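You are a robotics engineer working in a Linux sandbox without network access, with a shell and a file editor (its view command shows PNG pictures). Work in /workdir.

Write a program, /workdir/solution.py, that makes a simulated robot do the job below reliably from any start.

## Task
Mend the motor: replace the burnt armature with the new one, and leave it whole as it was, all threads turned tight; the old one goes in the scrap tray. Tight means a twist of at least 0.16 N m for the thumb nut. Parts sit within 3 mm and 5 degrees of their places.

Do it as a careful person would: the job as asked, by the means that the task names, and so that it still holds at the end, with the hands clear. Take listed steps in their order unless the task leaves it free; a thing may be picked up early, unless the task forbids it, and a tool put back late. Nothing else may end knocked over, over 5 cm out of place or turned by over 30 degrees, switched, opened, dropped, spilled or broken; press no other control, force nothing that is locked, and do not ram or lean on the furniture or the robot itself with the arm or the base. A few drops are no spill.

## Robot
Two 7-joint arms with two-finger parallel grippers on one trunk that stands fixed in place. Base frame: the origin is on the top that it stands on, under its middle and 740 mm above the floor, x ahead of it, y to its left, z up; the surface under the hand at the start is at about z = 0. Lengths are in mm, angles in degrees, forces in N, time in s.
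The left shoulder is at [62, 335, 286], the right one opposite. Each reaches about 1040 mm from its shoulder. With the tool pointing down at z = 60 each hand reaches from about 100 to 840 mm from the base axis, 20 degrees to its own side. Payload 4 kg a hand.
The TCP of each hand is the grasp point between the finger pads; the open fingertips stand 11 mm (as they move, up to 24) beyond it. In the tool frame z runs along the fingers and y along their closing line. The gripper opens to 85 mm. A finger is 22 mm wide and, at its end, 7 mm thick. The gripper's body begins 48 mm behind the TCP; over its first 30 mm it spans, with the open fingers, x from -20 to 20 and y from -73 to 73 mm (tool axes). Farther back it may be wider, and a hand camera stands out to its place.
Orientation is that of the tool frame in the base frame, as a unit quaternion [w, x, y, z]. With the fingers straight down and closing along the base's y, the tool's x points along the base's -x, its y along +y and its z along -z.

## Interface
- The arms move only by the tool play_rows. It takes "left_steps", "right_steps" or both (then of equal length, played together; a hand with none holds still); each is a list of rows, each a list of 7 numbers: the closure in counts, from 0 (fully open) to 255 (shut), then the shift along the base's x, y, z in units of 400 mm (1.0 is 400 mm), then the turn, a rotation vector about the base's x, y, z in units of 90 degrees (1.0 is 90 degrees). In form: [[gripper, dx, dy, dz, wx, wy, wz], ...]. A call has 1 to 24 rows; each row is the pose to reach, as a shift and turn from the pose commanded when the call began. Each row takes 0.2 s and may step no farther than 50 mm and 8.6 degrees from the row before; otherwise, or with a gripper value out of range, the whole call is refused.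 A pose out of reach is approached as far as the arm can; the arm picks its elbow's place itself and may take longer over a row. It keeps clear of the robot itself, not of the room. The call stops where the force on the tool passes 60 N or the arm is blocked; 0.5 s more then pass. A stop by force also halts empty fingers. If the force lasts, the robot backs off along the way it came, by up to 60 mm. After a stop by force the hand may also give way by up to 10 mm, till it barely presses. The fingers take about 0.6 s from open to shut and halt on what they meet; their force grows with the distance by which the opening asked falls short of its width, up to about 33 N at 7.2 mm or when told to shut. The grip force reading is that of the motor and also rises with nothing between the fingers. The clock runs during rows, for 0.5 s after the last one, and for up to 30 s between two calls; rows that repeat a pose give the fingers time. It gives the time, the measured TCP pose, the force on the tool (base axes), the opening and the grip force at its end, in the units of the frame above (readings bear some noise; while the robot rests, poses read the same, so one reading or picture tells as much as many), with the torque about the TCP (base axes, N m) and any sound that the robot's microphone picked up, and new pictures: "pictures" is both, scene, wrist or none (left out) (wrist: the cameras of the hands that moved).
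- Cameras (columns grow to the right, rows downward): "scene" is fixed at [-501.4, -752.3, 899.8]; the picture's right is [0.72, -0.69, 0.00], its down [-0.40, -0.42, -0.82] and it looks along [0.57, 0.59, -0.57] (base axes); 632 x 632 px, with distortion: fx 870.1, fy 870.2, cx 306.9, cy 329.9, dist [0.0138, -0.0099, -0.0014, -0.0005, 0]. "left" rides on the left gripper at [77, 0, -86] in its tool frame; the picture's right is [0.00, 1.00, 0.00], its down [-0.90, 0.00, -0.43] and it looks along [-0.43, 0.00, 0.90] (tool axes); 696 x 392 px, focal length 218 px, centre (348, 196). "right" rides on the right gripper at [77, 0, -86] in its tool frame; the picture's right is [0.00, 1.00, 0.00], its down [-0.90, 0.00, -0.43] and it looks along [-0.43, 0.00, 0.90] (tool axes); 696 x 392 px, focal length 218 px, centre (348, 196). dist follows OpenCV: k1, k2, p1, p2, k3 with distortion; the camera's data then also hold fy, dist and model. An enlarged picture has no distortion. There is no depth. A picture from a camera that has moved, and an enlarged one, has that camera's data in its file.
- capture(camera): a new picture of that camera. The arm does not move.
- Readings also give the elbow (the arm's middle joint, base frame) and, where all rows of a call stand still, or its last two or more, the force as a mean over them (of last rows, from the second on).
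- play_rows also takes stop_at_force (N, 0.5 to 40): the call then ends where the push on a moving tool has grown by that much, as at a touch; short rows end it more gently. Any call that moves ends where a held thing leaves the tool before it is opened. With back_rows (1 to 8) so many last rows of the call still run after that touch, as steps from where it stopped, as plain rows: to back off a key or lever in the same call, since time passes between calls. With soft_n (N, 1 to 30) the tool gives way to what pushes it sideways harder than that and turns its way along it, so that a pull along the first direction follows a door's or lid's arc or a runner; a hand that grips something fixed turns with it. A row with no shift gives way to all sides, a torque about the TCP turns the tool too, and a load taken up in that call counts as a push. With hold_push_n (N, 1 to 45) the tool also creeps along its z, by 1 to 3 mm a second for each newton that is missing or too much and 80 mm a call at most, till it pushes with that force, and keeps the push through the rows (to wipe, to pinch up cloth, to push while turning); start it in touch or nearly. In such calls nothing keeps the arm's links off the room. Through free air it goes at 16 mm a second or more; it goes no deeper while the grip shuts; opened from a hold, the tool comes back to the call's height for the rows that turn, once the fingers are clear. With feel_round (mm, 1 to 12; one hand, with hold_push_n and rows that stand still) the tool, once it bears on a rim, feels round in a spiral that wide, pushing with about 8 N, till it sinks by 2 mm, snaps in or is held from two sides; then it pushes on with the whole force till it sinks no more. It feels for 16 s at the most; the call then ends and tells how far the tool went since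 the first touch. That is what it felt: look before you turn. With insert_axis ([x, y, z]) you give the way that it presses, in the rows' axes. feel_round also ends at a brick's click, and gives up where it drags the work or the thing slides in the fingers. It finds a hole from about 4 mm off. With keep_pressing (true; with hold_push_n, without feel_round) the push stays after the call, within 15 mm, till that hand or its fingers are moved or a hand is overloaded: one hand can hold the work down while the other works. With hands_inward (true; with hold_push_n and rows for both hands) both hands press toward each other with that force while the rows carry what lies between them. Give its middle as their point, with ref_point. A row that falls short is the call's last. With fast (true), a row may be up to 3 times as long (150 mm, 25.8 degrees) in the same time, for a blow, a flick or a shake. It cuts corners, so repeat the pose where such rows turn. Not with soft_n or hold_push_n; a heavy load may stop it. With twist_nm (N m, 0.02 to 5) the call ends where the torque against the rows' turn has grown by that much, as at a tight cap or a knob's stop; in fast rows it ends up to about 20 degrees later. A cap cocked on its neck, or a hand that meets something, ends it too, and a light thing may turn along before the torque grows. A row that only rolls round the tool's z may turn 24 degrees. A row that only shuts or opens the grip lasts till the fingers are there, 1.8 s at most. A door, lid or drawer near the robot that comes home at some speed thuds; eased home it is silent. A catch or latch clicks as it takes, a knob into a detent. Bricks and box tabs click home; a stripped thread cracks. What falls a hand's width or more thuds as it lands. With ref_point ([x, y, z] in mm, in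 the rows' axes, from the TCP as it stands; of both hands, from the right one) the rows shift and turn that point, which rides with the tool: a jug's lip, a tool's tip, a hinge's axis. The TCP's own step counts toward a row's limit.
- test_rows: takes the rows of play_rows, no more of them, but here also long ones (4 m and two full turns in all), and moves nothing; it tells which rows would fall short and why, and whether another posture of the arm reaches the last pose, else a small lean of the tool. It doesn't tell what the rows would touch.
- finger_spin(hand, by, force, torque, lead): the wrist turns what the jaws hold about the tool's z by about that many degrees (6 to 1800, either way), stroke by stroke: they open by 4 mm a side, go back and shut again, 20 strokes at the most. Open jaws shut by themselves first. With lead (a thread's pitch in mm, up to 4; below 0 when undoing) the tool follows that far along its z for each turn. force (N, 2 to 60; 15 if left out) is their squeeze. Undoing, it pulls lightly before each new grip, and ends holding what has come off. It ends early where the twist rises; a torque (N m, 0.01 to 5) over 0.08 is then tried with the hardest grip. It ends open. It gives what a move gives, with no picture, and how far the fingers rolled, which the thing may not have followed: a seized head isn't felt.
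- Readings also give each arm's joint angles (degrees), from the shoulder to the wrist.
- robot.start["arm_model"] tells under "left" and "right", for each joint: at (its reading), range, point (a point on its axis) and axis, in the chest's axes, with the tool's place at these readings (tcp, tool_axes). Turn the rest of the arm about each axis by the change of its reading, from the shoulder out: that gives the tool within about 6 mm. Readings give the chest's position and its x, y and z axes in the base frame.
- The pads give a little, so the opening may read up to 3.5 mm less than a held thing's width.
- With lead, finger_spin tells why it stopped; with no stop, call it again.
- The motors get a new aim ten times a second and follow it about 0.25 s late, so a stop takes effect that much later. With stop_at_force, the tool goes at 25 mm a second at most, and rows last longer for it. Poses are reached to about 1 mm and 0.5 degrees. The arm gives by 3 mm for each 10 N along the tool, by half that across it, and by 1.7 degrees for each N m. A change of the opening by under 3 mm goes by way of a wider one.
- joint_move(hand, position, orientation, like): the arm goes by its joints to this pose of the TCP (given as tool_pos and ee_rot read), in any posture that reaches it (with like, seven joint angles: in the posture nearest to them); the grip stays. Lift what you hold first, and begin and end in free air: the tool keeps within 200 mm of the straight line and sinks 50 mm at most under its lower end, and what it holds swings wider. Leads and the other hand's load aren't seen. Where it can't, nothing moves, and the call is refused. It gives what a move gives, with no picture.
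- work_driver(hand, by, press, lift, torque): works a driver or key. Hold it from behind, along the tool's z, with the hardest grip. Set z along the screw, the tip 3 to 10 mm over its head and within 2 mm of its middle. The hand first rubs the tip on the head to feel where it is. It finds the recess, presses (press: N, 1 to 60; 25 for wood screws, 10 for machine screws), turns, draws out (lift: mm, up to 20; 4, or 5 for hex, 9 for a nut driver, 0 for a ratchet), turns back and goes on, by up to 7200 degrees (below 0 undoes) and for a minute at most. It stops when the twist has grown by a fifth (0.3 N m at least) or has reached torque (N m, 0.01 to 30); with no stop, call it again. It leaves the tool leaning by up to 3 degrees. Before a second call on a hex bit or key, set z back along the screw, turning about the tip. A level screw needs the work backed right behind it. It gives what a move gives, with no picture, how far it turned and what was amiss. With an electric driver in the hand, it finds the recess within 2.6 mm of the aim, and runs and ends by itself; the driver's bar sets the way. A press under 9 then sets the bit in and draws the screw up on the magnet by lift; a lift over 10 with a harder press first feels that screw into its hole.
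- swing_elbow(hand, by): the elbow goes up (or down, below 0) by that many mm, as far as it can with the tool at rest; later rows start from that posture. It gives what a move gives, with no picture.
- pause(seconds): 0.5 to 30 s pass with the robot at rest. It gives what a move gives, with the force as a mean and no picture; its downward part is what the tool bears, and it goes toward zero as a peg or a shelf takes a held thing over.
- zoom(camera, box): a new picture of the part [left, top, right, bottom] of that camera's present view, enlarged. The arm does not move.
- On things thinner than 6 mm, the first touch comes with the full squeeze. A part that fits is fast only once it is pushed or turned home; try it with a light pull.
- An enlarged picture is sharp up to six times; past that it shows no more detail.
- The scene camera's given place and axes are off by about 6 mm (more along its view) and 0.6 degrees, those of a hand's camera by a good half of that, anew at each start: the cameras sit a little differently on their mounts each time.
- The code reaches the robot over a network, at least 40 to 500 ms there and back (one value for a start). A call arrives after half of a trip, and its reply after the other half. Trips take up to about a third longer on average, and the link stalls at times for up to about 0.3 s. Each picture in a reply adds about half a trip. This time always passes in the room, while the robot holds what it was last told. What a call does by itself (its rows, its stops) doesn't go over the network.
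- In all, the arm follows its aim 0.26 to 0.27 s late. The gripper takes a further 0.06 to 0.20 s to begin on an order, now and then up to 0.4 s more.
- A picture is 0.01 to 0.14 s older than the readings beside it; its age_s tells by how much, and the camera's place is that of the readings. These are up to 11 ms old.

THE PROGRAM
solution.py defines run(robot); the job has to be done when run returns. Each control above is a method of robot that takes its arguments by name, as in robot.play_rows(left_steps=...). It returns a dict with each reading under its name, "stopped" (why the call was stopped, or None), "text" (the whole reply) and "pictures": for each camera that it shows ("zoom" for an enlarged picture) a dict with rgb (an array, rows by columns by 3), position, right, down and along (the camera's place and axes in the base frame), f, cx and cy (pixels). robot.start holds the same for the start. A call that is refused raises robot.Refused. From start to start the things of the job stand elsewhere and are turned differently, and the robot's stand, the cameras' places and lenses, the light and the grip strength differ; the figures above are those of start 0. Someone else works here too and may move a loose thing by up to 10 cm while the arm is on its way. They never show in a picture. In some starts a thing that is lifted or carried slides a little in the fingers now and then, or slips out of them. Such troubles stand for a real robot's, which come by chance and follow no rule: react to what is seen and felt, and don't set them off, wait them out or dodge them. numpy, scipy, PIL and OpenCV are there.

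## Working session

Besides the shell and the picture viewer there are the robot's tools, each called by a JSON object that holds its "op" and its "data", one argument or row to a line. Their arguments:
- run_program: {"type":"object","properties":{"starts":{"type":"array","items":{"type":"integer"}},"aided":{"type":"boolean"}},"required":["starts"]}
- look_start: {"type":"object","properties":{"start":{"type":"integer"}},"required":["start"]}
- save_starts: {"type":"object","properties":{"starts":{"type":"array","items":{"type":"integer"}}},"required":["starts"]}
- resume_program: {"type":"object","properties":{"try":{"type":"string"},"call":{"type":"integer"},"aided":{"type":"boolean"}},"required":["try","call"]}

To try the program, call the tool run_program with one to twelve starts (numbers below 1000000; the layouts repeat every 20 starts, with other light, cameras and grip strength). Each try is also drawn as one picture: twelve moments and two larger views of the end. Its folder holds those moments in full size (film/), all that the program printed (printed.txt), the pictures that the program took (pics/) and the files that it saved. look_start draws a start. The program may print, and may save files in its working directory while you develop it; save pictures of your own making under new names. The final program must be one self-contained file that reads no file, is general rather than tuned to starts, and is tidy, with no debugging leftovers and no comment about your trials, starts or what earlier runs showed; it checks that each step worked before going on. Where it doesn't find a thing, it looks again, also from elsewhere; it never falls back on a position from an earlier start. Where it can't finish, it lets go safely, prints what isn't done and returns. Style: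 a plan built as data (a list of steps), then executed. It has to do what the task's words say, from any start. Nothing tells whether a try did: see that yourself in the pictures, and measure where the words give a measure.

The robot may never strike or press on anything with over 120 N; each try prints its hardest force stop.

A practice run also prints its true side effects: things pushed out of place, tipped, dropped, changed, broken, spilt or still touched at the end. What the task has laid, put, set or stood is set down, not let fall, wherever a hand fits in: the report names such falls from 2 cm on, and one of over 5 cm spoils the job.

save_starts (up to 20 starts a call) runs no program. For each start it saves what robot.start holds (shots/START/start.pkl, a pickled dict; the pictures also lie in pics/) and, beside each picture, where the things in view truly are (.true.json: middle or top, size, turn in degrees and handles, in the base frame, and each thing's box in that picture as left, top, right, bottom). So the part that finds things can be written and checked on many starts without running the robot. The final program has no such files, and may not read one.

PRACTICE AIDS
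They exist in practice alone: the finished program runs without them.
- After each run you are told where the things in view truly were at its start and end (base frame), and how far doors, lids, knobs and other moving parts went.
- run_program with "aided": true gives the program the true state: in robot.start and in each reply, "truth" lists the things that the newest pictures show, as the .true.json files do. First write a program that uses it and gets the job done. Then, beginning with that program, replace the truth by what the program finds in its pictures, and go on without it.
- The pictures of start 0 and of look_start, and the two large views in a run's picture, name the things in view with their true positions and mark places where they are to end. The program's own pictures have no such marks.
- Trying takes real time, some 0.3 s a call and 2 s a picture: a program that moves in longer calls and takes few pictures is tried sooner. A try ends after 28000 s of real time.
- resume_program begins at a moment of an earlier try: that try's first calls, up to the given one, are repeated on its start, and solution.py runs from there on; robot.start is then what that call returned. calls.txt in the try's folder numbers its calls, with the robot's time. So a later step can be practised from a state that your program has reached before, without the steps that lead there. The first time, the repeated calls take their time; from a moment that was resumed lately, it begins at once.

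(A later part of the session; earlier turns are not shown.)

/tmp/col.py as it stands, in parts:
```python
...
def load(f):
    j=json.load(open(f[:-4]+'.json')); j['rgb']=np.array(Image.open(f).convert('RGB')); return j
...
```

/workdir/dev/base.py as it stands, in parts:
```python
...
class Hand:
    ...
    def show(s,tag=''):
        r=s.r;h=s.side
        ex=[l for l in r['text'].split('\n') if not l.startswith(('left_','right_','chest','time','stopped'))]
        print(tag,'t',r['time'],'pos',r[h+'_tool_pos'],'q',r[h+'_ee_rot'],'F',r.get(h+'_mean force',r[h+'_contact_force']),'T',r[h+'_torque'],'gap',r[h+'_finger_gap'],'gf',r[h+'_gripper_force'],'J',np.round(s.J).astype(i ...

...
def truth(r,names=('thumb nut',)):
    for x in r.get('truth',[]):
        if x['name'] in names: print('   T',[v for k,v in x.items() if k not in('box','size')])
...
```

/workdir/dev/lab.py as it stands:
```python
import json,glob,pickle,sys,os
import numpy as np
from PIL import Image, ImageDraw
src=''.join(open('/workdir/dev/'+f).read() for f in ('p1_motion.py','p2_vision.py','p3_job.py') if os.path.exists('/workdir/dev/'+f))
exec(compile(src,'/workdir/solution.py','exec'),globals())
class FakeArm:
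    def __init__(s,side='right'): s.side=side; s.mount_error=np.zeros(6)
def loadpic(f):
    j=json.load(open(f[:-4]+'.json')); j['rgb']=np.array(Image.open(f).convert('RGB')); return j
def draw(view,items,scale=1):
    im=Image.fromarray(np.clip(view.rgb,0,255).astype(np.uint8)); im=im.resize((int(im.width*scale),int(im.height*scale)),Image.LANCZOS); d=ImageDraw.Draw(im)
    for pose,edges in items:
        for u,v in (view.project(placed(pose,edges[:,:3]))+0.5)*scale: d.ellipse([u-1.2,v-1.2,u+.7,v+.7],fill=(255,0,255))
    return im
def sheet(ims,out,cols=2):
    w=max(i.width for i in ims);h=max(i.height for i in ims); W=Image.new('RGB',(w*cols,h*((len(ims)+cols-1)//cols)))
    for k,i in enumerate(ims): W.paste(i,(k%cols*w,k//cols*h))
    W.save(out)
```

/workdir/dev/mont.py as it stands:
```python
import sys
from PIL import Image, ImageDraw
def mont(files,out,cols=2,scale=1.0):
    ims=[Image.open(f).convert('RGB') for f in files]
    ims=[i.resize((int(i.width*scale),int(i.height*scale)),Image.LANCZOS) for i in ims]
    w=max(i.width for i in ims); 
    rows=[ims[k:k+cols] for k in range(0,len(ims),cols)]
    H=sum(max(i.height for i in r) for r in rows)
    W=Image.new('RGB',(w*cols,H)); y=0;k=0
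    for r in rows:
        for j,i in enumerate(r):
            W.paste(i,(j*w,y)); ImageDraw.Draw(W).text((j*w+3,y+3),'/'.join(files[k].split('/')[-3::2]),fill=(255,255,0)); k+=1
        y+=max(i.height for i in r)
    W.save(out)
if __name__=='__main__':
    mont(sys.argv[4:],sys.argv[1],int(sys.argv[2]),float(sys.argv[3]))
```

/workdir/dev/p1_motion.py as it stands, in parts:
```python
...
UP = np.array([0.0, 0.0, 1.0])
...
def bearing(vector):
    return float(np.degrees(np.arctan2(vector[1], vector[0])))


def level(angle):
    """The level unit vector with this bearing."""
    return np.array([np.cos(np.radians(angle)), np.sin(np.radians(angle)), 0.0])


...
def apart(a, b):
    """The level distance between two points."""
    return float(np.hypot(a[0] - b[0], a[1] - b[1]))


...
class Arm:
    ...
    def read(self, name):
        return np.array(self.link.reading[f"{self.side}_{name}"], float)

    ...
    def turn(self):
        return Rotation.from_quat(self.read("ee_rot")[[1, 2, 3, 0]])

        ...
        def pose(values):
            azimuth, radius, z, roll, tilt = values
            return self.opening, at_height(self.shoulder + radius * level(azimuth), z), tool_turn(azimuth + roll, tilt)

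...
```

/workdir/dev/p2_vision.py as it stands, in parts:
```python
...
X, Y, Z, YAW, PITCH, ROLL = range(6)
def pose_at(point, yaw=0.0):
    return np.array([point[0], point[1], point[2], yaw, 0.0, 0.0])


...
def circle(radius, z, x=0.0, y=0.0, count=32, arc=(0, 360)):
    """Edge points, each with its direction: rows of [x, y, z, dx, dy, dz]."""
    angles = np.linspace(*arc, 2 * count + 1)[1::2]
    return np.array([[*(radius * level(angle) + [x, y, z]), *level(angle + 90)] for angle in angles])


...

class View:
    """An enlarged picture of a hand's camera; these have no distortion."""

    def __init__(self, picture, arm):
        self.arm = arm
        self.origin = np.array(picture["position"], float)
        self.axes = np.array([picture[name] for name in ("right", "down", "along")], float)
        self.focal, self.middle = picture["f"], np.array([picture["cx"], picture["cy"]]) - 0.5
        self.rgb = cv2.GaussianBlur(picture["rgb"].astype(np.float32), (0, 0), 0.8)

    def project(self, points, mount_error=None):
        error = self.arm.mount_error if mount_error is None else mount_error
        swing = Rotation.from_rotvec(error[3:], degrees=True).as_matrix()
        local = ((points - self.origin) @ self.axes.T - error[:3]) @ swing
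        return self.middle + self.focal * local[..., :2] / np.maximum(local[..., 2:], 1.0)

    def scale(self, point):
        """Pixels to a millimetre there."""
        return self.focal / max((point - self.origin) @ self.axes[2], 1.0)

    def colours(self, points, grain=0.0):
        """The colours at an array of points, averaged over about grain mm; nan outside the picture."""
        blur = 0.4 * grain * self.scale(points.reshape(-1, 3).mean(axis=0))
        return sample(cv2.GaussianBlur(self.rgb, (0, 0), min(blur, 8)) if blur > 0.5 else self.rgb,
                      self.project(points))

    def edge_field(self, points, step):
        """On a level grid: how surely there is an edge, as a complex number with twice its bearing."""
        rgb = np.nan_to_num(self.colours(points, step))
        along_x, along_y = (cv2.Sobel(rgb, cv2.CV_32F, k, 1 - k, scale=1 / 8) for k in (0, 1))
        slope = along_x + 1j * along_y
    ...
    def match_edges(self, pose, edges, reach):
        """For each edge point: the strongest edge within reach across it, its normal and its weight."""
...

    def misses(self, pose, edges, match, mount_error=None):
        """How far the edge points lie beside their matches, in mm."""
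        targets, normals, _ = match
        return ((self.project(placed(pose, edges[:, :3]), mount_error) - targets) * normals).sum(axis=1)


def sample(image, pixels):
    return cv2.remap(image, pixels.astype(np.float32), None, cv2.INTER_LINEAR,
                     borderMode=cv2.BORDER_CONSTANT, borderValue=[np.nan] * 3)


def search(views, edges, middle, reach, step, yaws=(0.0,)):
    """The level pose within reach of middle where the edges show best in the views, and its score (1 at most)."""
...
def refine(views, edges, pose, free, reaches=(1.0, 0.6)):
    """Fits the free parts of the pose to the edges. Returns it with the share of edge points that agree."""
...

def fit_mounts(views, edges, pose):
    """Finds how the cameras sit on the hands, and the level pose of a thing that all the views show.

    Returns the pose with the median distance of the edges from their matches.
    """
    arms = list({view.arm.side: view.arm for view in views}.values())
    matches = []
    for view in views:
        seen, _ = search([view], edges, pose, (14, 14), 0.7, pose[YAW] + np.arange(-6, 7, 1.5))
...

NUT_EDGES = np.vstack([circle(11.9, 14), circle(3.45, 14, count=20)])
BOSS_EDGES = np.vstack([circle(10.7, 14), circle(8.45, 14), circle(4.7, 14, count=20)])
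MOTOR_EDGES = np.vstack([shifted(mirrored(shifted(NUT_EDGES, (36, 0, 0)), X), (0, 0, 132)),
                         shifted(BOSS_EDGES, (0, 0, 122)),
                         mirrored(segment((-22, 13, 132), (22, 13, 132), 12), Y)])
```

View /tmp/a.png

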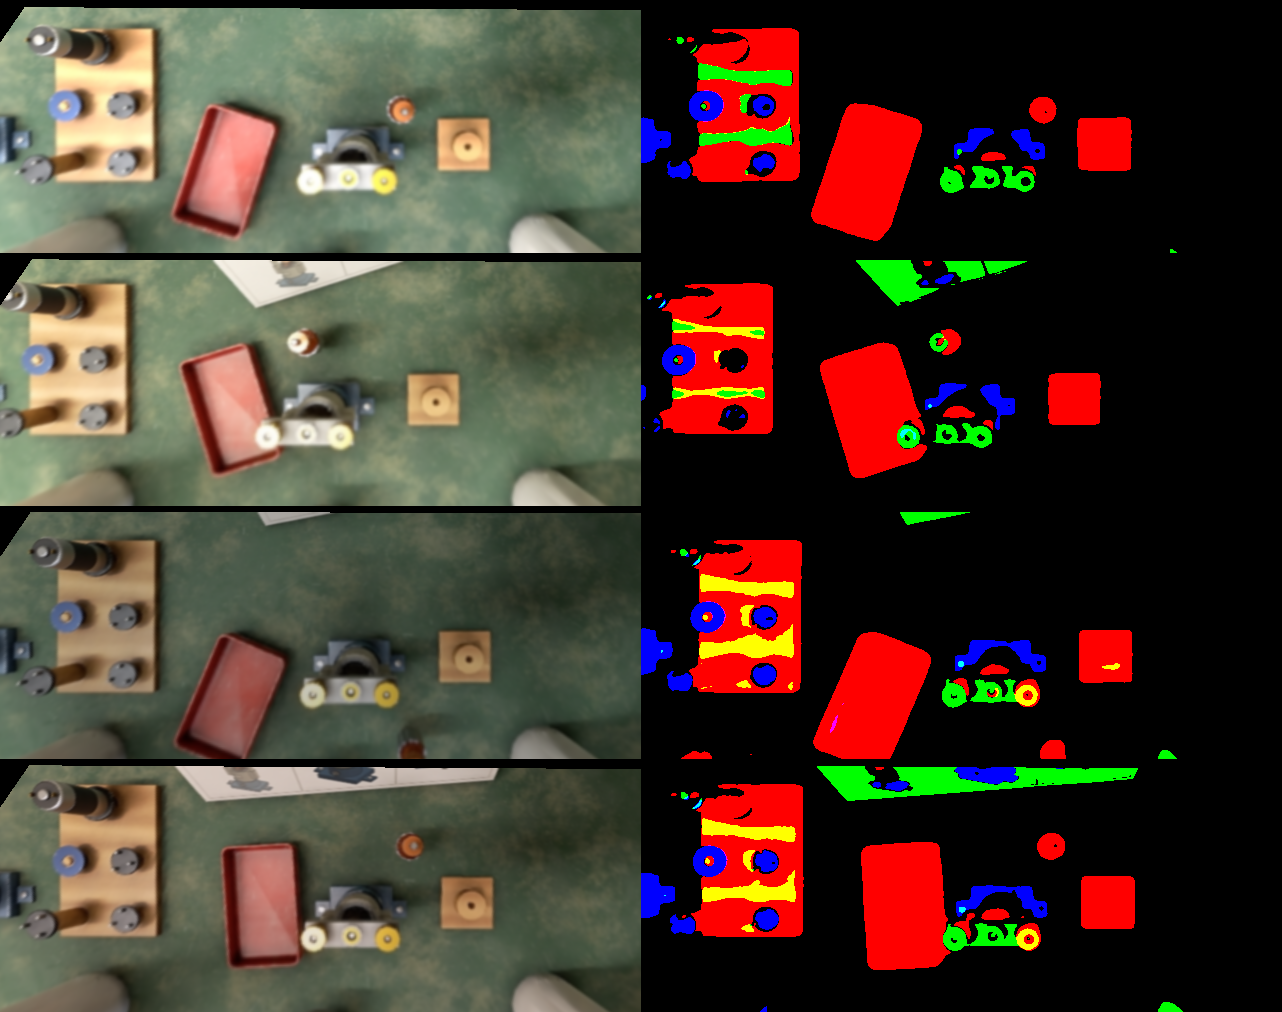

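```bash
cd /workdir && ls runs/014_start20/pics | grep png | tr '\n' ' '; python3 dev/mont.py /tmp/a.png 2 0.9 $(ls runs/014_start20/pics/*zoom.png | head -1) $(ls runs/014_start21/pics/*zoom.png | head -1) runs/004_start1/pics/030*.png runs/008_start1/pics/098*.png runs/008_start1/pics/118*.png runs/008_start1/pics/107*.png runs/008_start1/pics/124*.png runs/008_start1/pics/110*.png
```

```text
000_left.png 000_right.png 000_scene.png 005_left.png 006_right.png 010_left.png 011_zoom.png 012_left.png 016_left.png 017_left.png 018_left.png 020_left.png 021_left.png 023_left.png 024_left.png 026_left.png 
```

View /tmp/a.png

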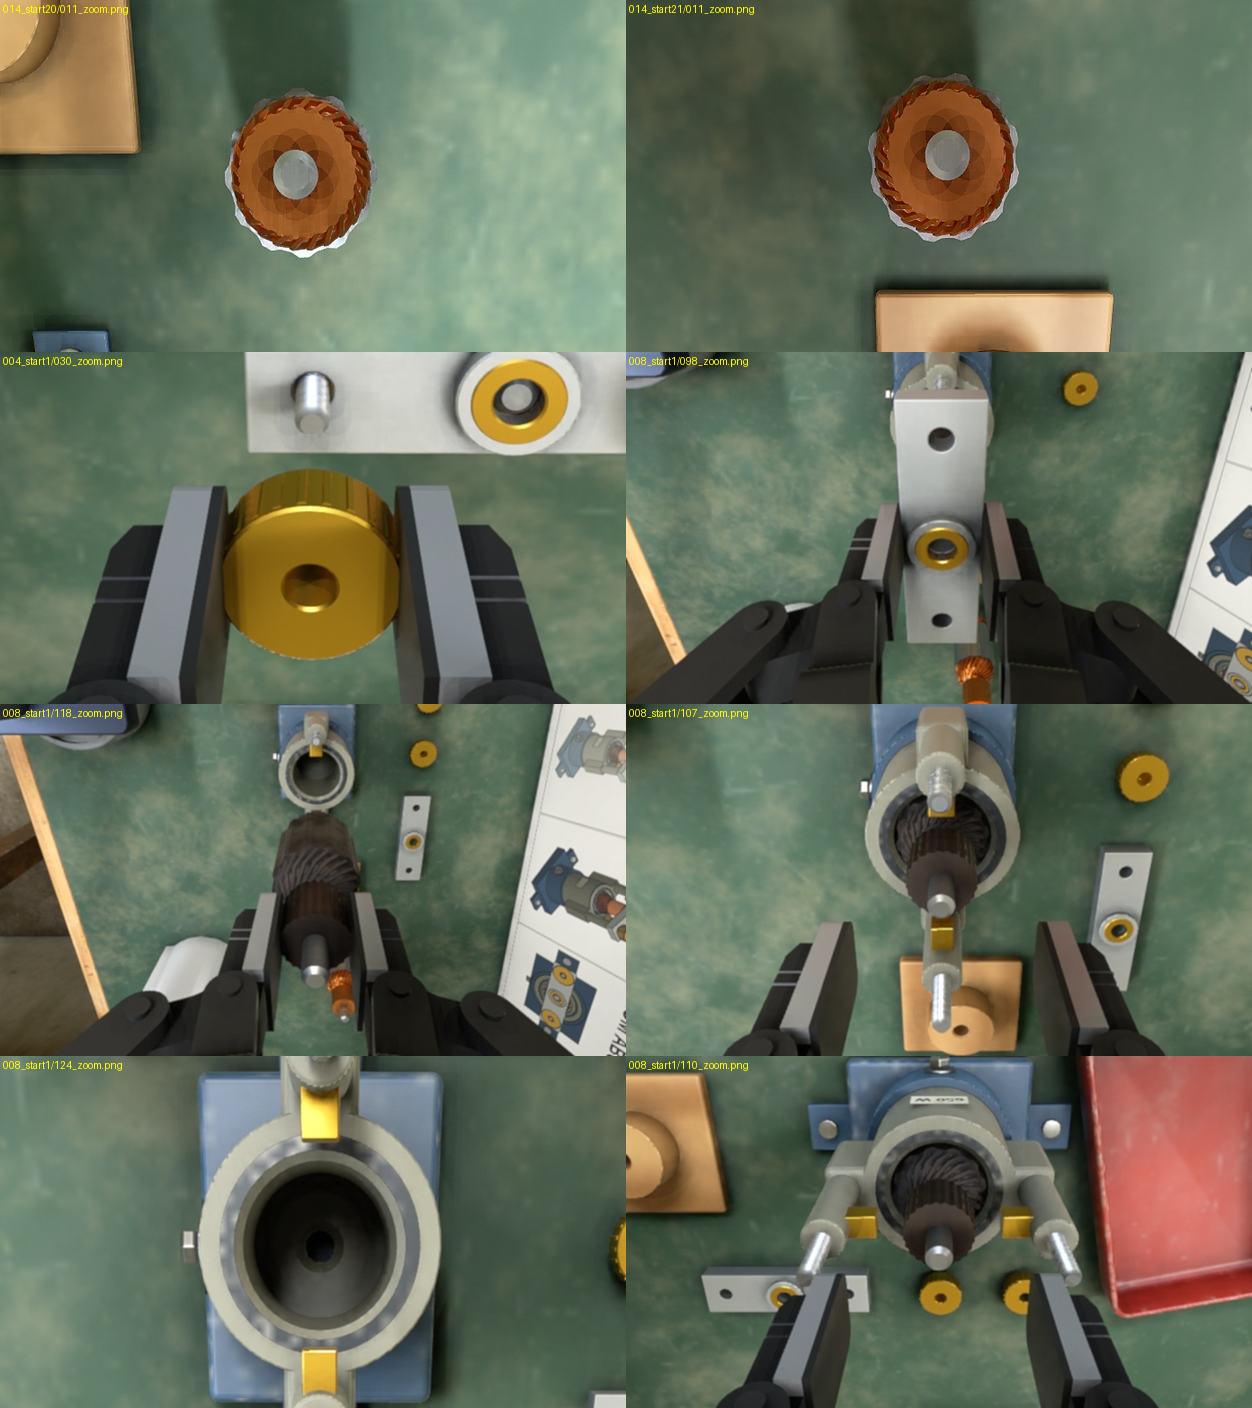

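```bash
cd /workdir && python3 - <<'E'
import re
s=open('dev/p2_vision.py').read()
a=s.index('class View:'); b=s.index('    def colours(')
s=s[:a]+'''class View:
    """An enlarged picture of a hand's camera (these have no distortion), placed by the tool's reading."""

    def __init__(self, picture, arm):
        self.arm, self.tcp, self.tool_axes = arm, arm.pos, arm.turn.as_matrix()
        self.focal, self.middle = picture["f"], np.array([picture["cx"], picture["cy"]]) - 0.5
        self.rgb = cv2.GaussianBlur(picture["rgb"].astype(np.float32), (0, 0), 0.8)

    def local(self, points, mount=None):
        """The points in the camera's axes: right, down and along."""
        mount = self.arm.mount if mount is None else mount
        axes = Rotation.from_rotvec(mount[3:], degrees=True).as_matrix()
        return ((points - self.tcp) @ self.tool_axes - mount[:3]) @ axes

    def project(self, points, mount=None):
        local = self.local(points, mount)
        return self.middle + self.focal * local[..., :2] / np.maximum(local[..., 2:], 1.0)

    def scale(self, point):
        """Pixels to a millimetre there."""
        return self.focal / max(self.local(point)[2], 1.0)

'''+s[b:]
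s=s.replace('match, mount_error=None):','match, mount=None):').replace('edges[:, :3]), mount_error) - targets','edges[:, :3]), mount) - targets')
a=s.index('def fit_mounts('); b=s.index('NUT_EDGES =')
s=s[:a]+'''def fit_mount(views, edges, pose):
    """Finds how a camera sits on its hand, and the level pose of a thing that all its views show.

    Returns the mount, the pose and the share of edge points that agree.
    """
    given = views[0].arm.mount
    matches = []
    for view in views:
        seen, _ = max((search([view], edges, pose + [0, 0, lift, 0, 0, 0], (16, 16), 0.7, pose[YAW] + np.arange(-6, 7, 2))
                       for lift in (-10, -5, 0, 5, 10)), key=lambda found: found[1])
        seen, _ = refine([view], edges, seen, (X, Y, Z, YAW), (2.0, 1.2, 0.8))
        matches.append(view.match_edges(seen, edges, 0.6))
    weights = np.concatenate([match[2] for match in matches])

    def level_pose(values):
        return pose_at([values[6], values[7], pose[Z]], values[8])

    def misses(values):
        return np.concatenate([view.misses(level_pose(values), edges, match, values[:6])
                               for view, match in zip(views, matches)])

    values = np.append(given, pose[[X, Y, YAW]])
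    for scale in (3.0, 0.3):
        values = least_squares(lambda trial: np.append(weights * misses(trial), MOUNT_STIFFNESS * (trial[:6] - given)),
                               values, loss="soft_l1", f_scale=scale).x
    return values[:6], level_pose(values), float(np.mean((np.abs(misses(values)) < 0.4) & (weights > 0.2)))


MOUNT_STIFFNESS = np.array([0.1, 0.1, 0.1, 1.5, 1.5, 1.5])
'''+s[b:]
open('dev/p2_vision.py','w').write(s)
s=open('dev/lab.py').read()
a=s.index('class FakeArm'); b=s.index('def loadpic')
s=s[:a]+'''NOMINAL=np.r_[77,0,-86,Rotation.from_matrix(np.array([[0,1,0],[-0.9026,0,-0.4305],[-0.4305,0,0.9026]]).T).as_rotvec(degrees=True)]
class FakeArm:
    def __init__(s,side='right'): s.side=side; s.mount=NOMINAL.copy()
def mkview(f,arm,pos=None,quat=None):
    p=loadpic(f)
    if pos is None:
        arm.turn=Rotation.from_matrix(np.array([p[k] for k in('right','down','along')]).T)*Rotation.from_rotvec(NOMINAL[3:],degrees=True).inv()
        arm.pos=np.array(p['position'])-arm.turn.apply(NOMINAL[:3])
    else: arm.pos,arm.turn=np.array(pos),Rotation.from_quat(quat)
    return View(p,arm)
'''+s[b:]
open('dev/lab.py','w').write(s)
E
cat > /tmp/arm.py <<'E'
import sys,time; sys.path.insert(0,'/workdir/dev')
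from lab import *
np.set_printoptions(precision=2,suppress=True,linewidth=170)
AE=np.vstack([circle(11.3,106),circle(3.4,118,count=20)])
rs=np.arange(2,20,0.1); zs=np.arange(20,122,0.5); acc=np.zeros((2,len(zs),len(rs))); cnt=np.zeros_like(acc); ims=[]
for d in sorted(glob.glob('runs/015_*')):
    T=pickle.load(open(d+'/truth.pkl','rb')); g=lambda n:np.array([t for t in T if t['name']==n][0]['centre']); M=g('end bracket'); N=g('new armature')
    log=pickle.load(open(d+'/log.pkl','rb')); fs=sorted(glob.glob(d+'/pics/*_zoom.png')); allv=[]
    for k in (0,4):
        A=FakeArm(); vs=[mkview(f,A,l[1],l[3]) for f,l in zip(fs[k:k+4],log[k:k+4])]
        A.mount,p,ag=fit_mount(vs,MOTOR_EDGES,pose_at([M[0]+2,M[1]-3,0],92)); print(d[-2:],p[:4]-[*M[:2],0,90],'%.2f'%ag,A.mount-NOMINAL)
        allv+=[v for v in vs if (lambda u:(u>20).all() and (u<[676,372]).all())(v.project(np.array([[N[0],N[1],118],[N[0],N[1],50]])))]
    if not allv: continue
    p,s=search(allv,AE,np.array([N[0],N[1],0]),(5,5),0.4); p,a=refine(allv,AE,p,(X,Y)); print('   arm',len(allv),p[:2]-N[:2],s,a)
    for v in allv:
        cam=v.tcp+v.tool_axes@v.arm.mount[:3]; b=bearing(cam-p[:3])
        gx,gy=[cv2.Sobel(v.rgb,cv2.CV_32F,1-k,k,scale=1/8) for k in (0,1)]
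        for side in (0,1):
            for ang in b+180*side+np.arange(-70,71,7):
                P=p[:3]+rs[None,:,None]*level(ang)+zs[:,None,None]*UP; u=v.project(P); t=v.project(P+0.1*level(ang+90))-u; t/=np.linalg.norm(t,axis=2,keepdims=True)
                e=np.linalg.norm(sample(gx,u)*t[...,1:]-sample(gy,u)*t[...,:1],axis=2); e2=np.linalg.norm(sample(gx,u)*t[...,:1]+sample(gy,u)*t[...,1:],axis=2)
                e=(e**2-e2**2)/(e**2+e2**2+36); ok=np.isfinite(e); acc[side][ok]+=e[ok]; cnt[side]+=ok
        if len(ims)<2 and apart(cam,p)>50: ims.append(draw(v,[(p,AE)]))
m=acc/np.maximum(cnt,1)
from scipy.ndimage import maximum_filter
for side in (0,1):
    pk=np.argwhere((m[side]==maximum_filter(m[side],(15,15)))&(m[side]>0.25)); print(side,[(round(rs[j],1).item(),zs[i].item(),round(m[side][i,j],2).item()) for i,j in pk])
ims+=[Image.fromarray((np.clip(np.hstack(m[:,::-1])*300,0,255)).astype(np.uint8)).resize((696,392)).convert('RGB')]
sheet(ims,'/tmp/a.png')
E
python3 /tmp/arm.py
```

```text
32 [-0.04 -0.15  0.    0.21] 0.92 [-4.67  1.22  2.39 -0.33  0.06  0.21]
32 [ 0.04 -0.25  0.    0.13] 0.91 [ 2.26 -0.31 -0.99 -0.04  0.82  0.04]
   arm 4 [-0.69  0.68] 0.6566702035757211 0.375
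33 [-0.14 -0.03  0.   -0.27] 0.87 [ 2.71 -0.54 -8.9   0.48 -0.09 -0.  ]
33 [0.01 0.27 0.   0.09] 0.94 [-1.32  2.91 -2.39  0.36  0.05 -0.13]
   arm 4 [1.02 0.27] 0.6738259975726788 0.44711538461538464
34 [-0.07  0.04  0.   -0.  ] 0.91 [ 0.05 -4.06 -1.68  0.06 -0.11  0.03]
34 [-0.15  0.1   0.   -0.28] 0.92 [ 0.39  6.1  -4.26  0.16 -0.07  0.03]
   arm 2 [-1.1  -0.82] 0.554203987121582 0.4423076923076923
35 [-0.15  0.05  0.   -0.1 ] 0.88 [ 0.47 -0.33 -3.18 -0.06  0.21  0.33]
35 [-0.18  0.07  0.   -0.37] 0.88 [-0.58 -1.08 -3.58  0.23 -0.12  0.6 ]
36 [ 0.08  0.15  0.   -0.21] 0.89 [ 0.14 -1.03  1.31  0.56  0.46  0.47]
36 [-0.15  0.12  0.   -0.29] 0.91 [-1.72 -0.51  3.14  0.72 -0.49  0.52]
   arm 1 [0.83 2.55] 0.6022029656630296 0.5961538461538461
37 [ 0.01  0.06  0.   -0.08] 0.91 [ 0.08  5.52 -0.09 -0.02 -0.16 -0.16]
37 [-0.16  0.25  0.   -0.03] 0.94 [ 2.34  1.73 -2.5   0.4   0.19  0.15]
   arm 3 [0.62 1.54] 0.40784740447998047 0.3269230769230769
38 [0.03 0.12 0.   0.08] 0.90 [-5.3   0.14  3.6  -0.06 -0.33 -0.26]
38 [0.1  0.15 0.   0.06] 0.92 [-5.03  2.01  6.96 -0.13 -0.39  0.1 ]
46 [0.   0.22 0.   0.1 ] 0.93 [ 0.06  0.91  5.39 -0.47  0.08 -0.24]
46 [-0.16 -0.    0.    0.18] 0.92 [-2.8  -3.4   7.42 -0.31 -0.46 -0.12]
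0 [(15.5, 32.5, 0.27), (16.6, 71.5, 0.5), (10.3, 85.5, 0.32), (10.4, 103.5, 0.59), (3.3, 104.5, 0.59), (2.8, 116.5, 0.65)]
1 [(12.0, 104.0, 0.53), (9.1, 111.0, 0.41), (7.1, 114.5, 0.38), (3.7, 119.0, 0.58)]
```

```bash
cd /workdir && python3 - <<'E'
s=open('/tmp/arm.py').read()
s=s.replace("AE=np.vstack([circle(11.3,106),circle(3.4,118,count=20)])","AE=np.vstack([circle(11.2,104),circle(3.1,118,count=20)])")
s=s.replace("p,a=refine(allv,AE,p,(X,Y));","p,a=refine(allv,AE,p,(X,Y)); p[:2]=np.clip(p[:2],N[:2]-0.5,N[:2]+0.5);")
s=s.replace("if len(ims)<2 and apart(cam,p)>50: ims.append(draw(v,[(p,AE)]))","""if len(ims)<5 and apart(cam,p)>50:
            u=v.project(p[:3]+[0,0,85])*3; ims.append(draw(v,[(p,AE)],3).crop((u[0]-230,u[1]-230,u[0]+230,u[1]+230)))""")
s=s.replace("(696,392)","(460,460)").replace("sheet(ims,'/tmp/a.png')","sheet(ims,'/tmp/a.png',3)").replace("; print(d[-2:],p[:4]-[*M[:2],0,90],'%.2f'%ag,A.mount-NOMINAL)","")
open('/tmp/arm.py','w').write(s)
E
python3 /tmp/arm.py
```

```text
   arm 4 [0.08 0.13] 0.5532839481647198 0.46634615384615385
   arm 4 [0.39 0.12] 0.75001283792349 0.47115384615384615
   arm 2 [ 0.4  -0.17] 0.5744778926555927 0.3557692307692308
   arm 1 [-0.15  0.5 ] 0.5193331791804388 0.5769230769230769
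   arm 3 [0.24 0.44] 0.49537712488418967 0.3525641025641026
0 [(15.6, 29.0, 0.27), (16.7, 34.0, 0.27), (11.7, 63.0, 0.29), (16.8, 69.0, 0.45), (18.1, 73.0, 0.43), (10.9, 84.5, 0.37), (10.9, 102.5, 0.75), (3.7, 103.5, 0.71), (3.4, 116.0, 0.71)]
1 [(12.0, 102.5, 0.62), (6.9, 114.0, 0.37), (3.8, 117.5, 0.76)]
```

View /tmp/a.png

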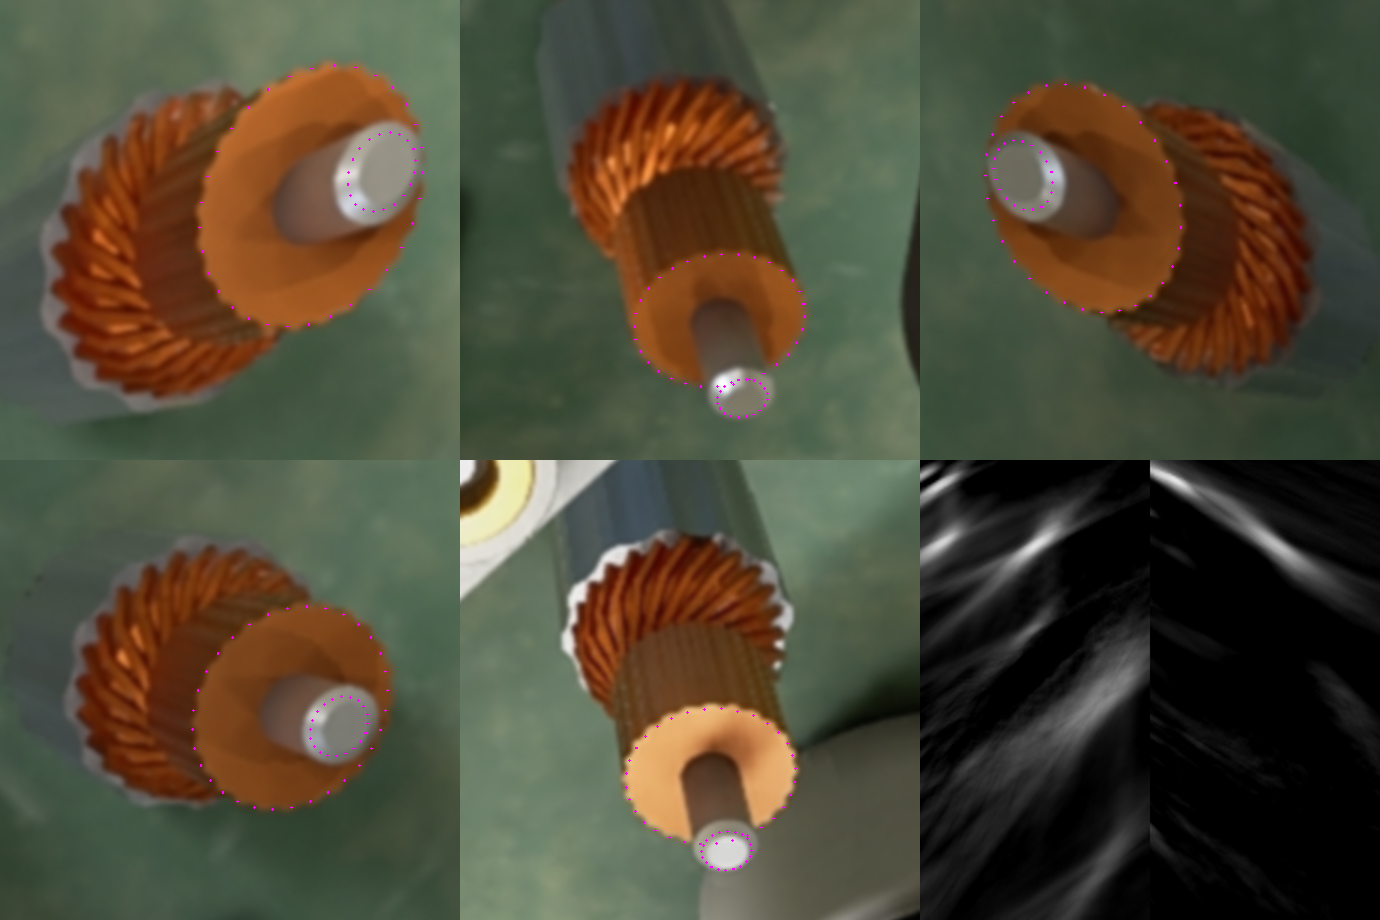

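```bash
cd /workdir
sed -n '/^def run/,$p' runs/009_start1/solution.py | head -50; echo ------; cut -c1-260 runs/009_start1/printed.txt | head -24; echo -----; sed -n '/^def run/,$p' runs/012_start1/solution.py | head -60; tail -5 runs/015_start32/calls.txt | cut -c1-200
```

```text
def run(robot):
    R=Hand(robot,'right',255)
    sc=robot.capture(camera='scene')['pictures']['scene']
    C=np.array([212,68,4.]); a=13.
    u=np.array([np.cos(np.radians(a)),np.sin(np.radians(a)),0]); Z=np.array([0,0,1.])
    # tip toward +u, hand leans toward -u; camera on the upper side (+u)
    L=112.; Lp=97.
    def pose(th): return Rot.from_rotvec(np.cross(u,Z)*np.radians(th))*down(a-180)
    tip=C+u*57
    th=25
    ax=lambda th: -u*np.sin(np.radians(th))+Z*np.cos(np.radians(th))
    R.move([200,0,290],down(-120))
    R.move(tip+ax(th)*L+Z*170,pose(th)); R.show()
    R.move(tip+ax(th)*L+Z*12,pose(th),step=25); R.show()
    R.move(tip+ax(th)*L-Z*5,step=2,stop_at_force=2.5); R.show('touch')
    truth(zoom_at(robot,'scene',sc,C+Z*40,70),['burnt armature'])
    R.move(grip=counts(22.5-3.5)); R.show()
    P0=R.cp-ax(th)*(L-Lp)
    def pinch(t):
        t=np.radians(t); h=max(4*np.sin(t)+Lp*np.cos(t),17.5*np.sin(t)+(Lp-22)*np.cos(t))
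        return tip-u*Lp*np.sin(t)+Z*h
    print(P0,pinch(th))
    for t in (35,45,55,65,75,83,90):
        R.move(pinch(t)+ax(th)*(L-Lp),step=4,hold=2); R.show(str(t))
        truth(zoom_at(robot,'scene',sc,C+Z*40,70),['burnt armature'])
    R.move(grip=counts(42)); R.move(R.cp+ax(th)*60,step=10)
    truth(zoom_at(robot,'scene',sc,C+Z*40,70),['burnt armature','scrap tray'])
------
 t 434.0 pos [222.1, 70.8, 274.6] q [-0.027, 0.97, 0.109, 0.216] F [0.2, -0.6, -2.9] T [0.01, 0.11, 0.02] gap 22.7 gf 40.5 J [92, 12, 9, 104, 26, 57, -84] stop None ["right joints allow a turn about the tool's z of: [100.0, -270.0]"]
 t 436.1 pos [222.1, 70.7, 116.8] q [-0.027, 0.97, 0.11, 0.216] F [0.2, -0.2, -3.0] T [-0.04, 0.07, 0.02] gap 22.7 gf 40.5 J [94, 28, 13, 119, 37, 30, -102] stop None ["right joints allow a turn about the tool's z of: [140.0, -310.0]"]
touch t 438.2 pos [222.0, 71.1, 108.4] q [-0.027, 0.97, 0.11, 0.216] F [0.3, -0.2, -2.4] T [-0.04, 0.04, 0.0] gap 22.7 gf 41.0 J [94, 29, 14, 119, 38, 29, -103] stop stopped in row 7 (right hand): the force on the tool changed by as much as was asked; the comm
   T ['burnt armature', [245.0, 76.0, 59.0], -167.0, 25, [-2.0, 119.0]]
 t 440.0 pos [222.2, 71.0, 108.5] q [-0.027, 0.97, 0.11, 0.215] F [0.03, 0.06, -2.51] T [-0.02, 0.05, -0.01] gap 22.7 gf 17.6 J [94, 29, 13, 119, 37, 29, -102] stop None ["right joints allow a turn about the tool's z of: [140.0, -310.0]"]
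[228.17679875  72.52602635  94.80538319] [227.59579513  71.60057301  93.60232839]
35 t 442.1 pos [207.4, 65.8, 99.6] q [-0.024, 0.969, 0.11, 0.218] F [-0.38, -0.09, -0.86] T [0.01, -0.02, 0.0] gap 22.7 gf 17.6 J [98, 30, 15, 120, 38, 28, -106] stop None ["right joints allow a turn about the tool's z of: [130.0, -310.0]"]
   T ['burnt armature', [236.0, 72.0, 53.0], -167.0, 36, [-5.0, 111.0]]
45 t 444.5 pos [194.3, 63.5, 89.5] q [-0.026, 0.97, 0.109, 0.217] F [0.24, -0.31, -1.38] T [0.0, -0.05, -0.01] gap 22.7 gf 18.1 J [100, 31, 16, 122, 39, 26, -109] stop None ["right joints allow a turn about the tool's z of: [120.0, -320.0]"]
   T ['burnt armature', [227.0, 71.0, 47.0], -168.0, 46, [-7.0, 101.0]]
55 t 446.9 pos [183.3, 61.5, 77.2] q [-0.027, 0.97, 0.109, 0.216] F [0.06, 0.16, -1.68] T [0.03, -0.03, 0.03] gap 22.7 gf 17.9 J [103, 33, 17, 122, 40, 24, -112] stop None ["right joints allow a turn about the tool's z of: [120.0, -320.0]"]
   T ['burnt armature', [220.0, 70.0, 39.0], -168.0, 56, [-8.0, 87.0]]
65 t 449.2 pos [175.9, 59.5, 65.6] q [-0.026, 0.97, 0.108, 0.217] F [0.18, -0.01, -1.32] T [-0.05, -0.04, -0.03] gap 22.7 gf 17.9 J [105, 35, 18, 123, 40, 23, -115] stop None ["right joints allow a turn about the tool's z of: [110.0, -320.0]"]
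   T ['burnt armature', [215.0, 69.0, 32.0], -169.0, 65, [-9.0, 73.0]]
75 t 451.4 pos [170.3, 58.3, 55.2] q [-0.027, 0.97, 0.109, 0.216] F [-0.69, 0.68, -0.16] T [0.03, 0.02, 0.03] gap 22.7 gf 17.9 J [106, 36, 19, 124, 41, 21, -117] stop None ["right joints allow a turn about the tool's z of: [90.0, -320.0]"]
   T ['burnt armature', [212.0, 68.0, 27.0], -170.0, 75, [-5.0, 60.0]]
83 t 453.4 pos [167.2, 57.2, 45.2] q [-0.026, 0.97, 0.109, 0.216] F [-0.66, -0.1, -0.19] T [0.0, -0.05, -0.01] gap 22.7 gf 17.6 J [108, 38, 20, 124, 41, 19, -118] stop None ["right joints allow a turn about the tool's z of: [80.0, -320.0]"]
   T ['burnt armature', [209.0, 67.0, 24.0], -177.0, 85, [1.0, 46.0]]
90 t 455.5 pos [166.1, 56.9, 37.6] q [-0.028, 0.97, 0.109, 0.217] F [-1.89, -0.89, 4.57] T [0.01, -0.06, 0.0] gap 22.7 gf 18.5 J [109, 39, 21, 124, 42, 18, -120] stop None ["right joints allow a turn about the tool's z of: [60.0, -330.0]"]
   T ['burnt armature', [208.0, 66.0, 22.0], 42.0, 95, [-1.0, 46.0]]
   T ['burnt armature', [213.0, 57.0, 21.0], 100.0, 90, [-3.0, 45.0]]
   T ['scrap tray', [212.0, 68.0, 4.0], -77.0]
   T ['scrap tray', [212.0, 68.0, 14.0], -77.0, 0, [0.0, 28.0]]
-----
def run(robot):
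    R=Hand(robot,'right',255)
    R.move(grip=counts(40)); R.move([200,-60,200],pictures='wrist'); truth(R.r,['end bracket'])
    R.move([300,-60,200],down(-115)); R.move([300,-60,28]); R.move(grip=255); R.move([300,-60,190]); R.move([201,-95,190],down(-25),pictures='wrist'); truth(R.r)
    R.move([201,-95,176]); R.move([201,-95,160],step=1,stop_at_force=4,pictures='wrist'); R.show('on'); truth(R.r); print(tz(R))
    z0=R.cp[2]
    for i in range(15):
        n=8; a=-22.5; dz=n*a/360
        rows=[[255,0,0,0,0,0,0]]
        rows+=[[255,0,0,dz*k/n/400,0,0,a*k/90] for k in range(1,n+1)]
        if i==0: R.move(R.cp+[0,0,-1])
        R.play(rows,twist_nm=0.15); R.show('turn %d'%i)
        st=R.r['stopped']
        if st: 
            print(R.r['stopped'],tz(R)); break
        g=counts(34)
        rows=[[g,0,0,0,0,0,0]]+[[g,0,0,0,0,0,-a*k/90] for k in range(1,n+1)]
        R.play(rows,pictures='wrist'); print([ (t['centre'],t['yaw'],t['tilt']) for t in R.r['truth'] if t['name']=='thumb nut' and t['centre'][2]>100])
    for i in range(10):
        R.play([[255,0,0,0,0,0,-3/90]],pictures='wrist'); print(R.r['right_ee_rot'],tz(R,2),R.r['text'].count('crack'),R.r.get('sound'))
        r=robot.capture(camera='right'); print([ (t['centre'],t['yaw'],t['tilt']) for t in r['truth'] if t['name']=='thumb nut' and t['centre'][2]>100])
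24 68.8 s zoom
25 72.9 s play_rows
26 73.4 s zoom
27 77.2 s play_rows
28 77.7 s zoom
```

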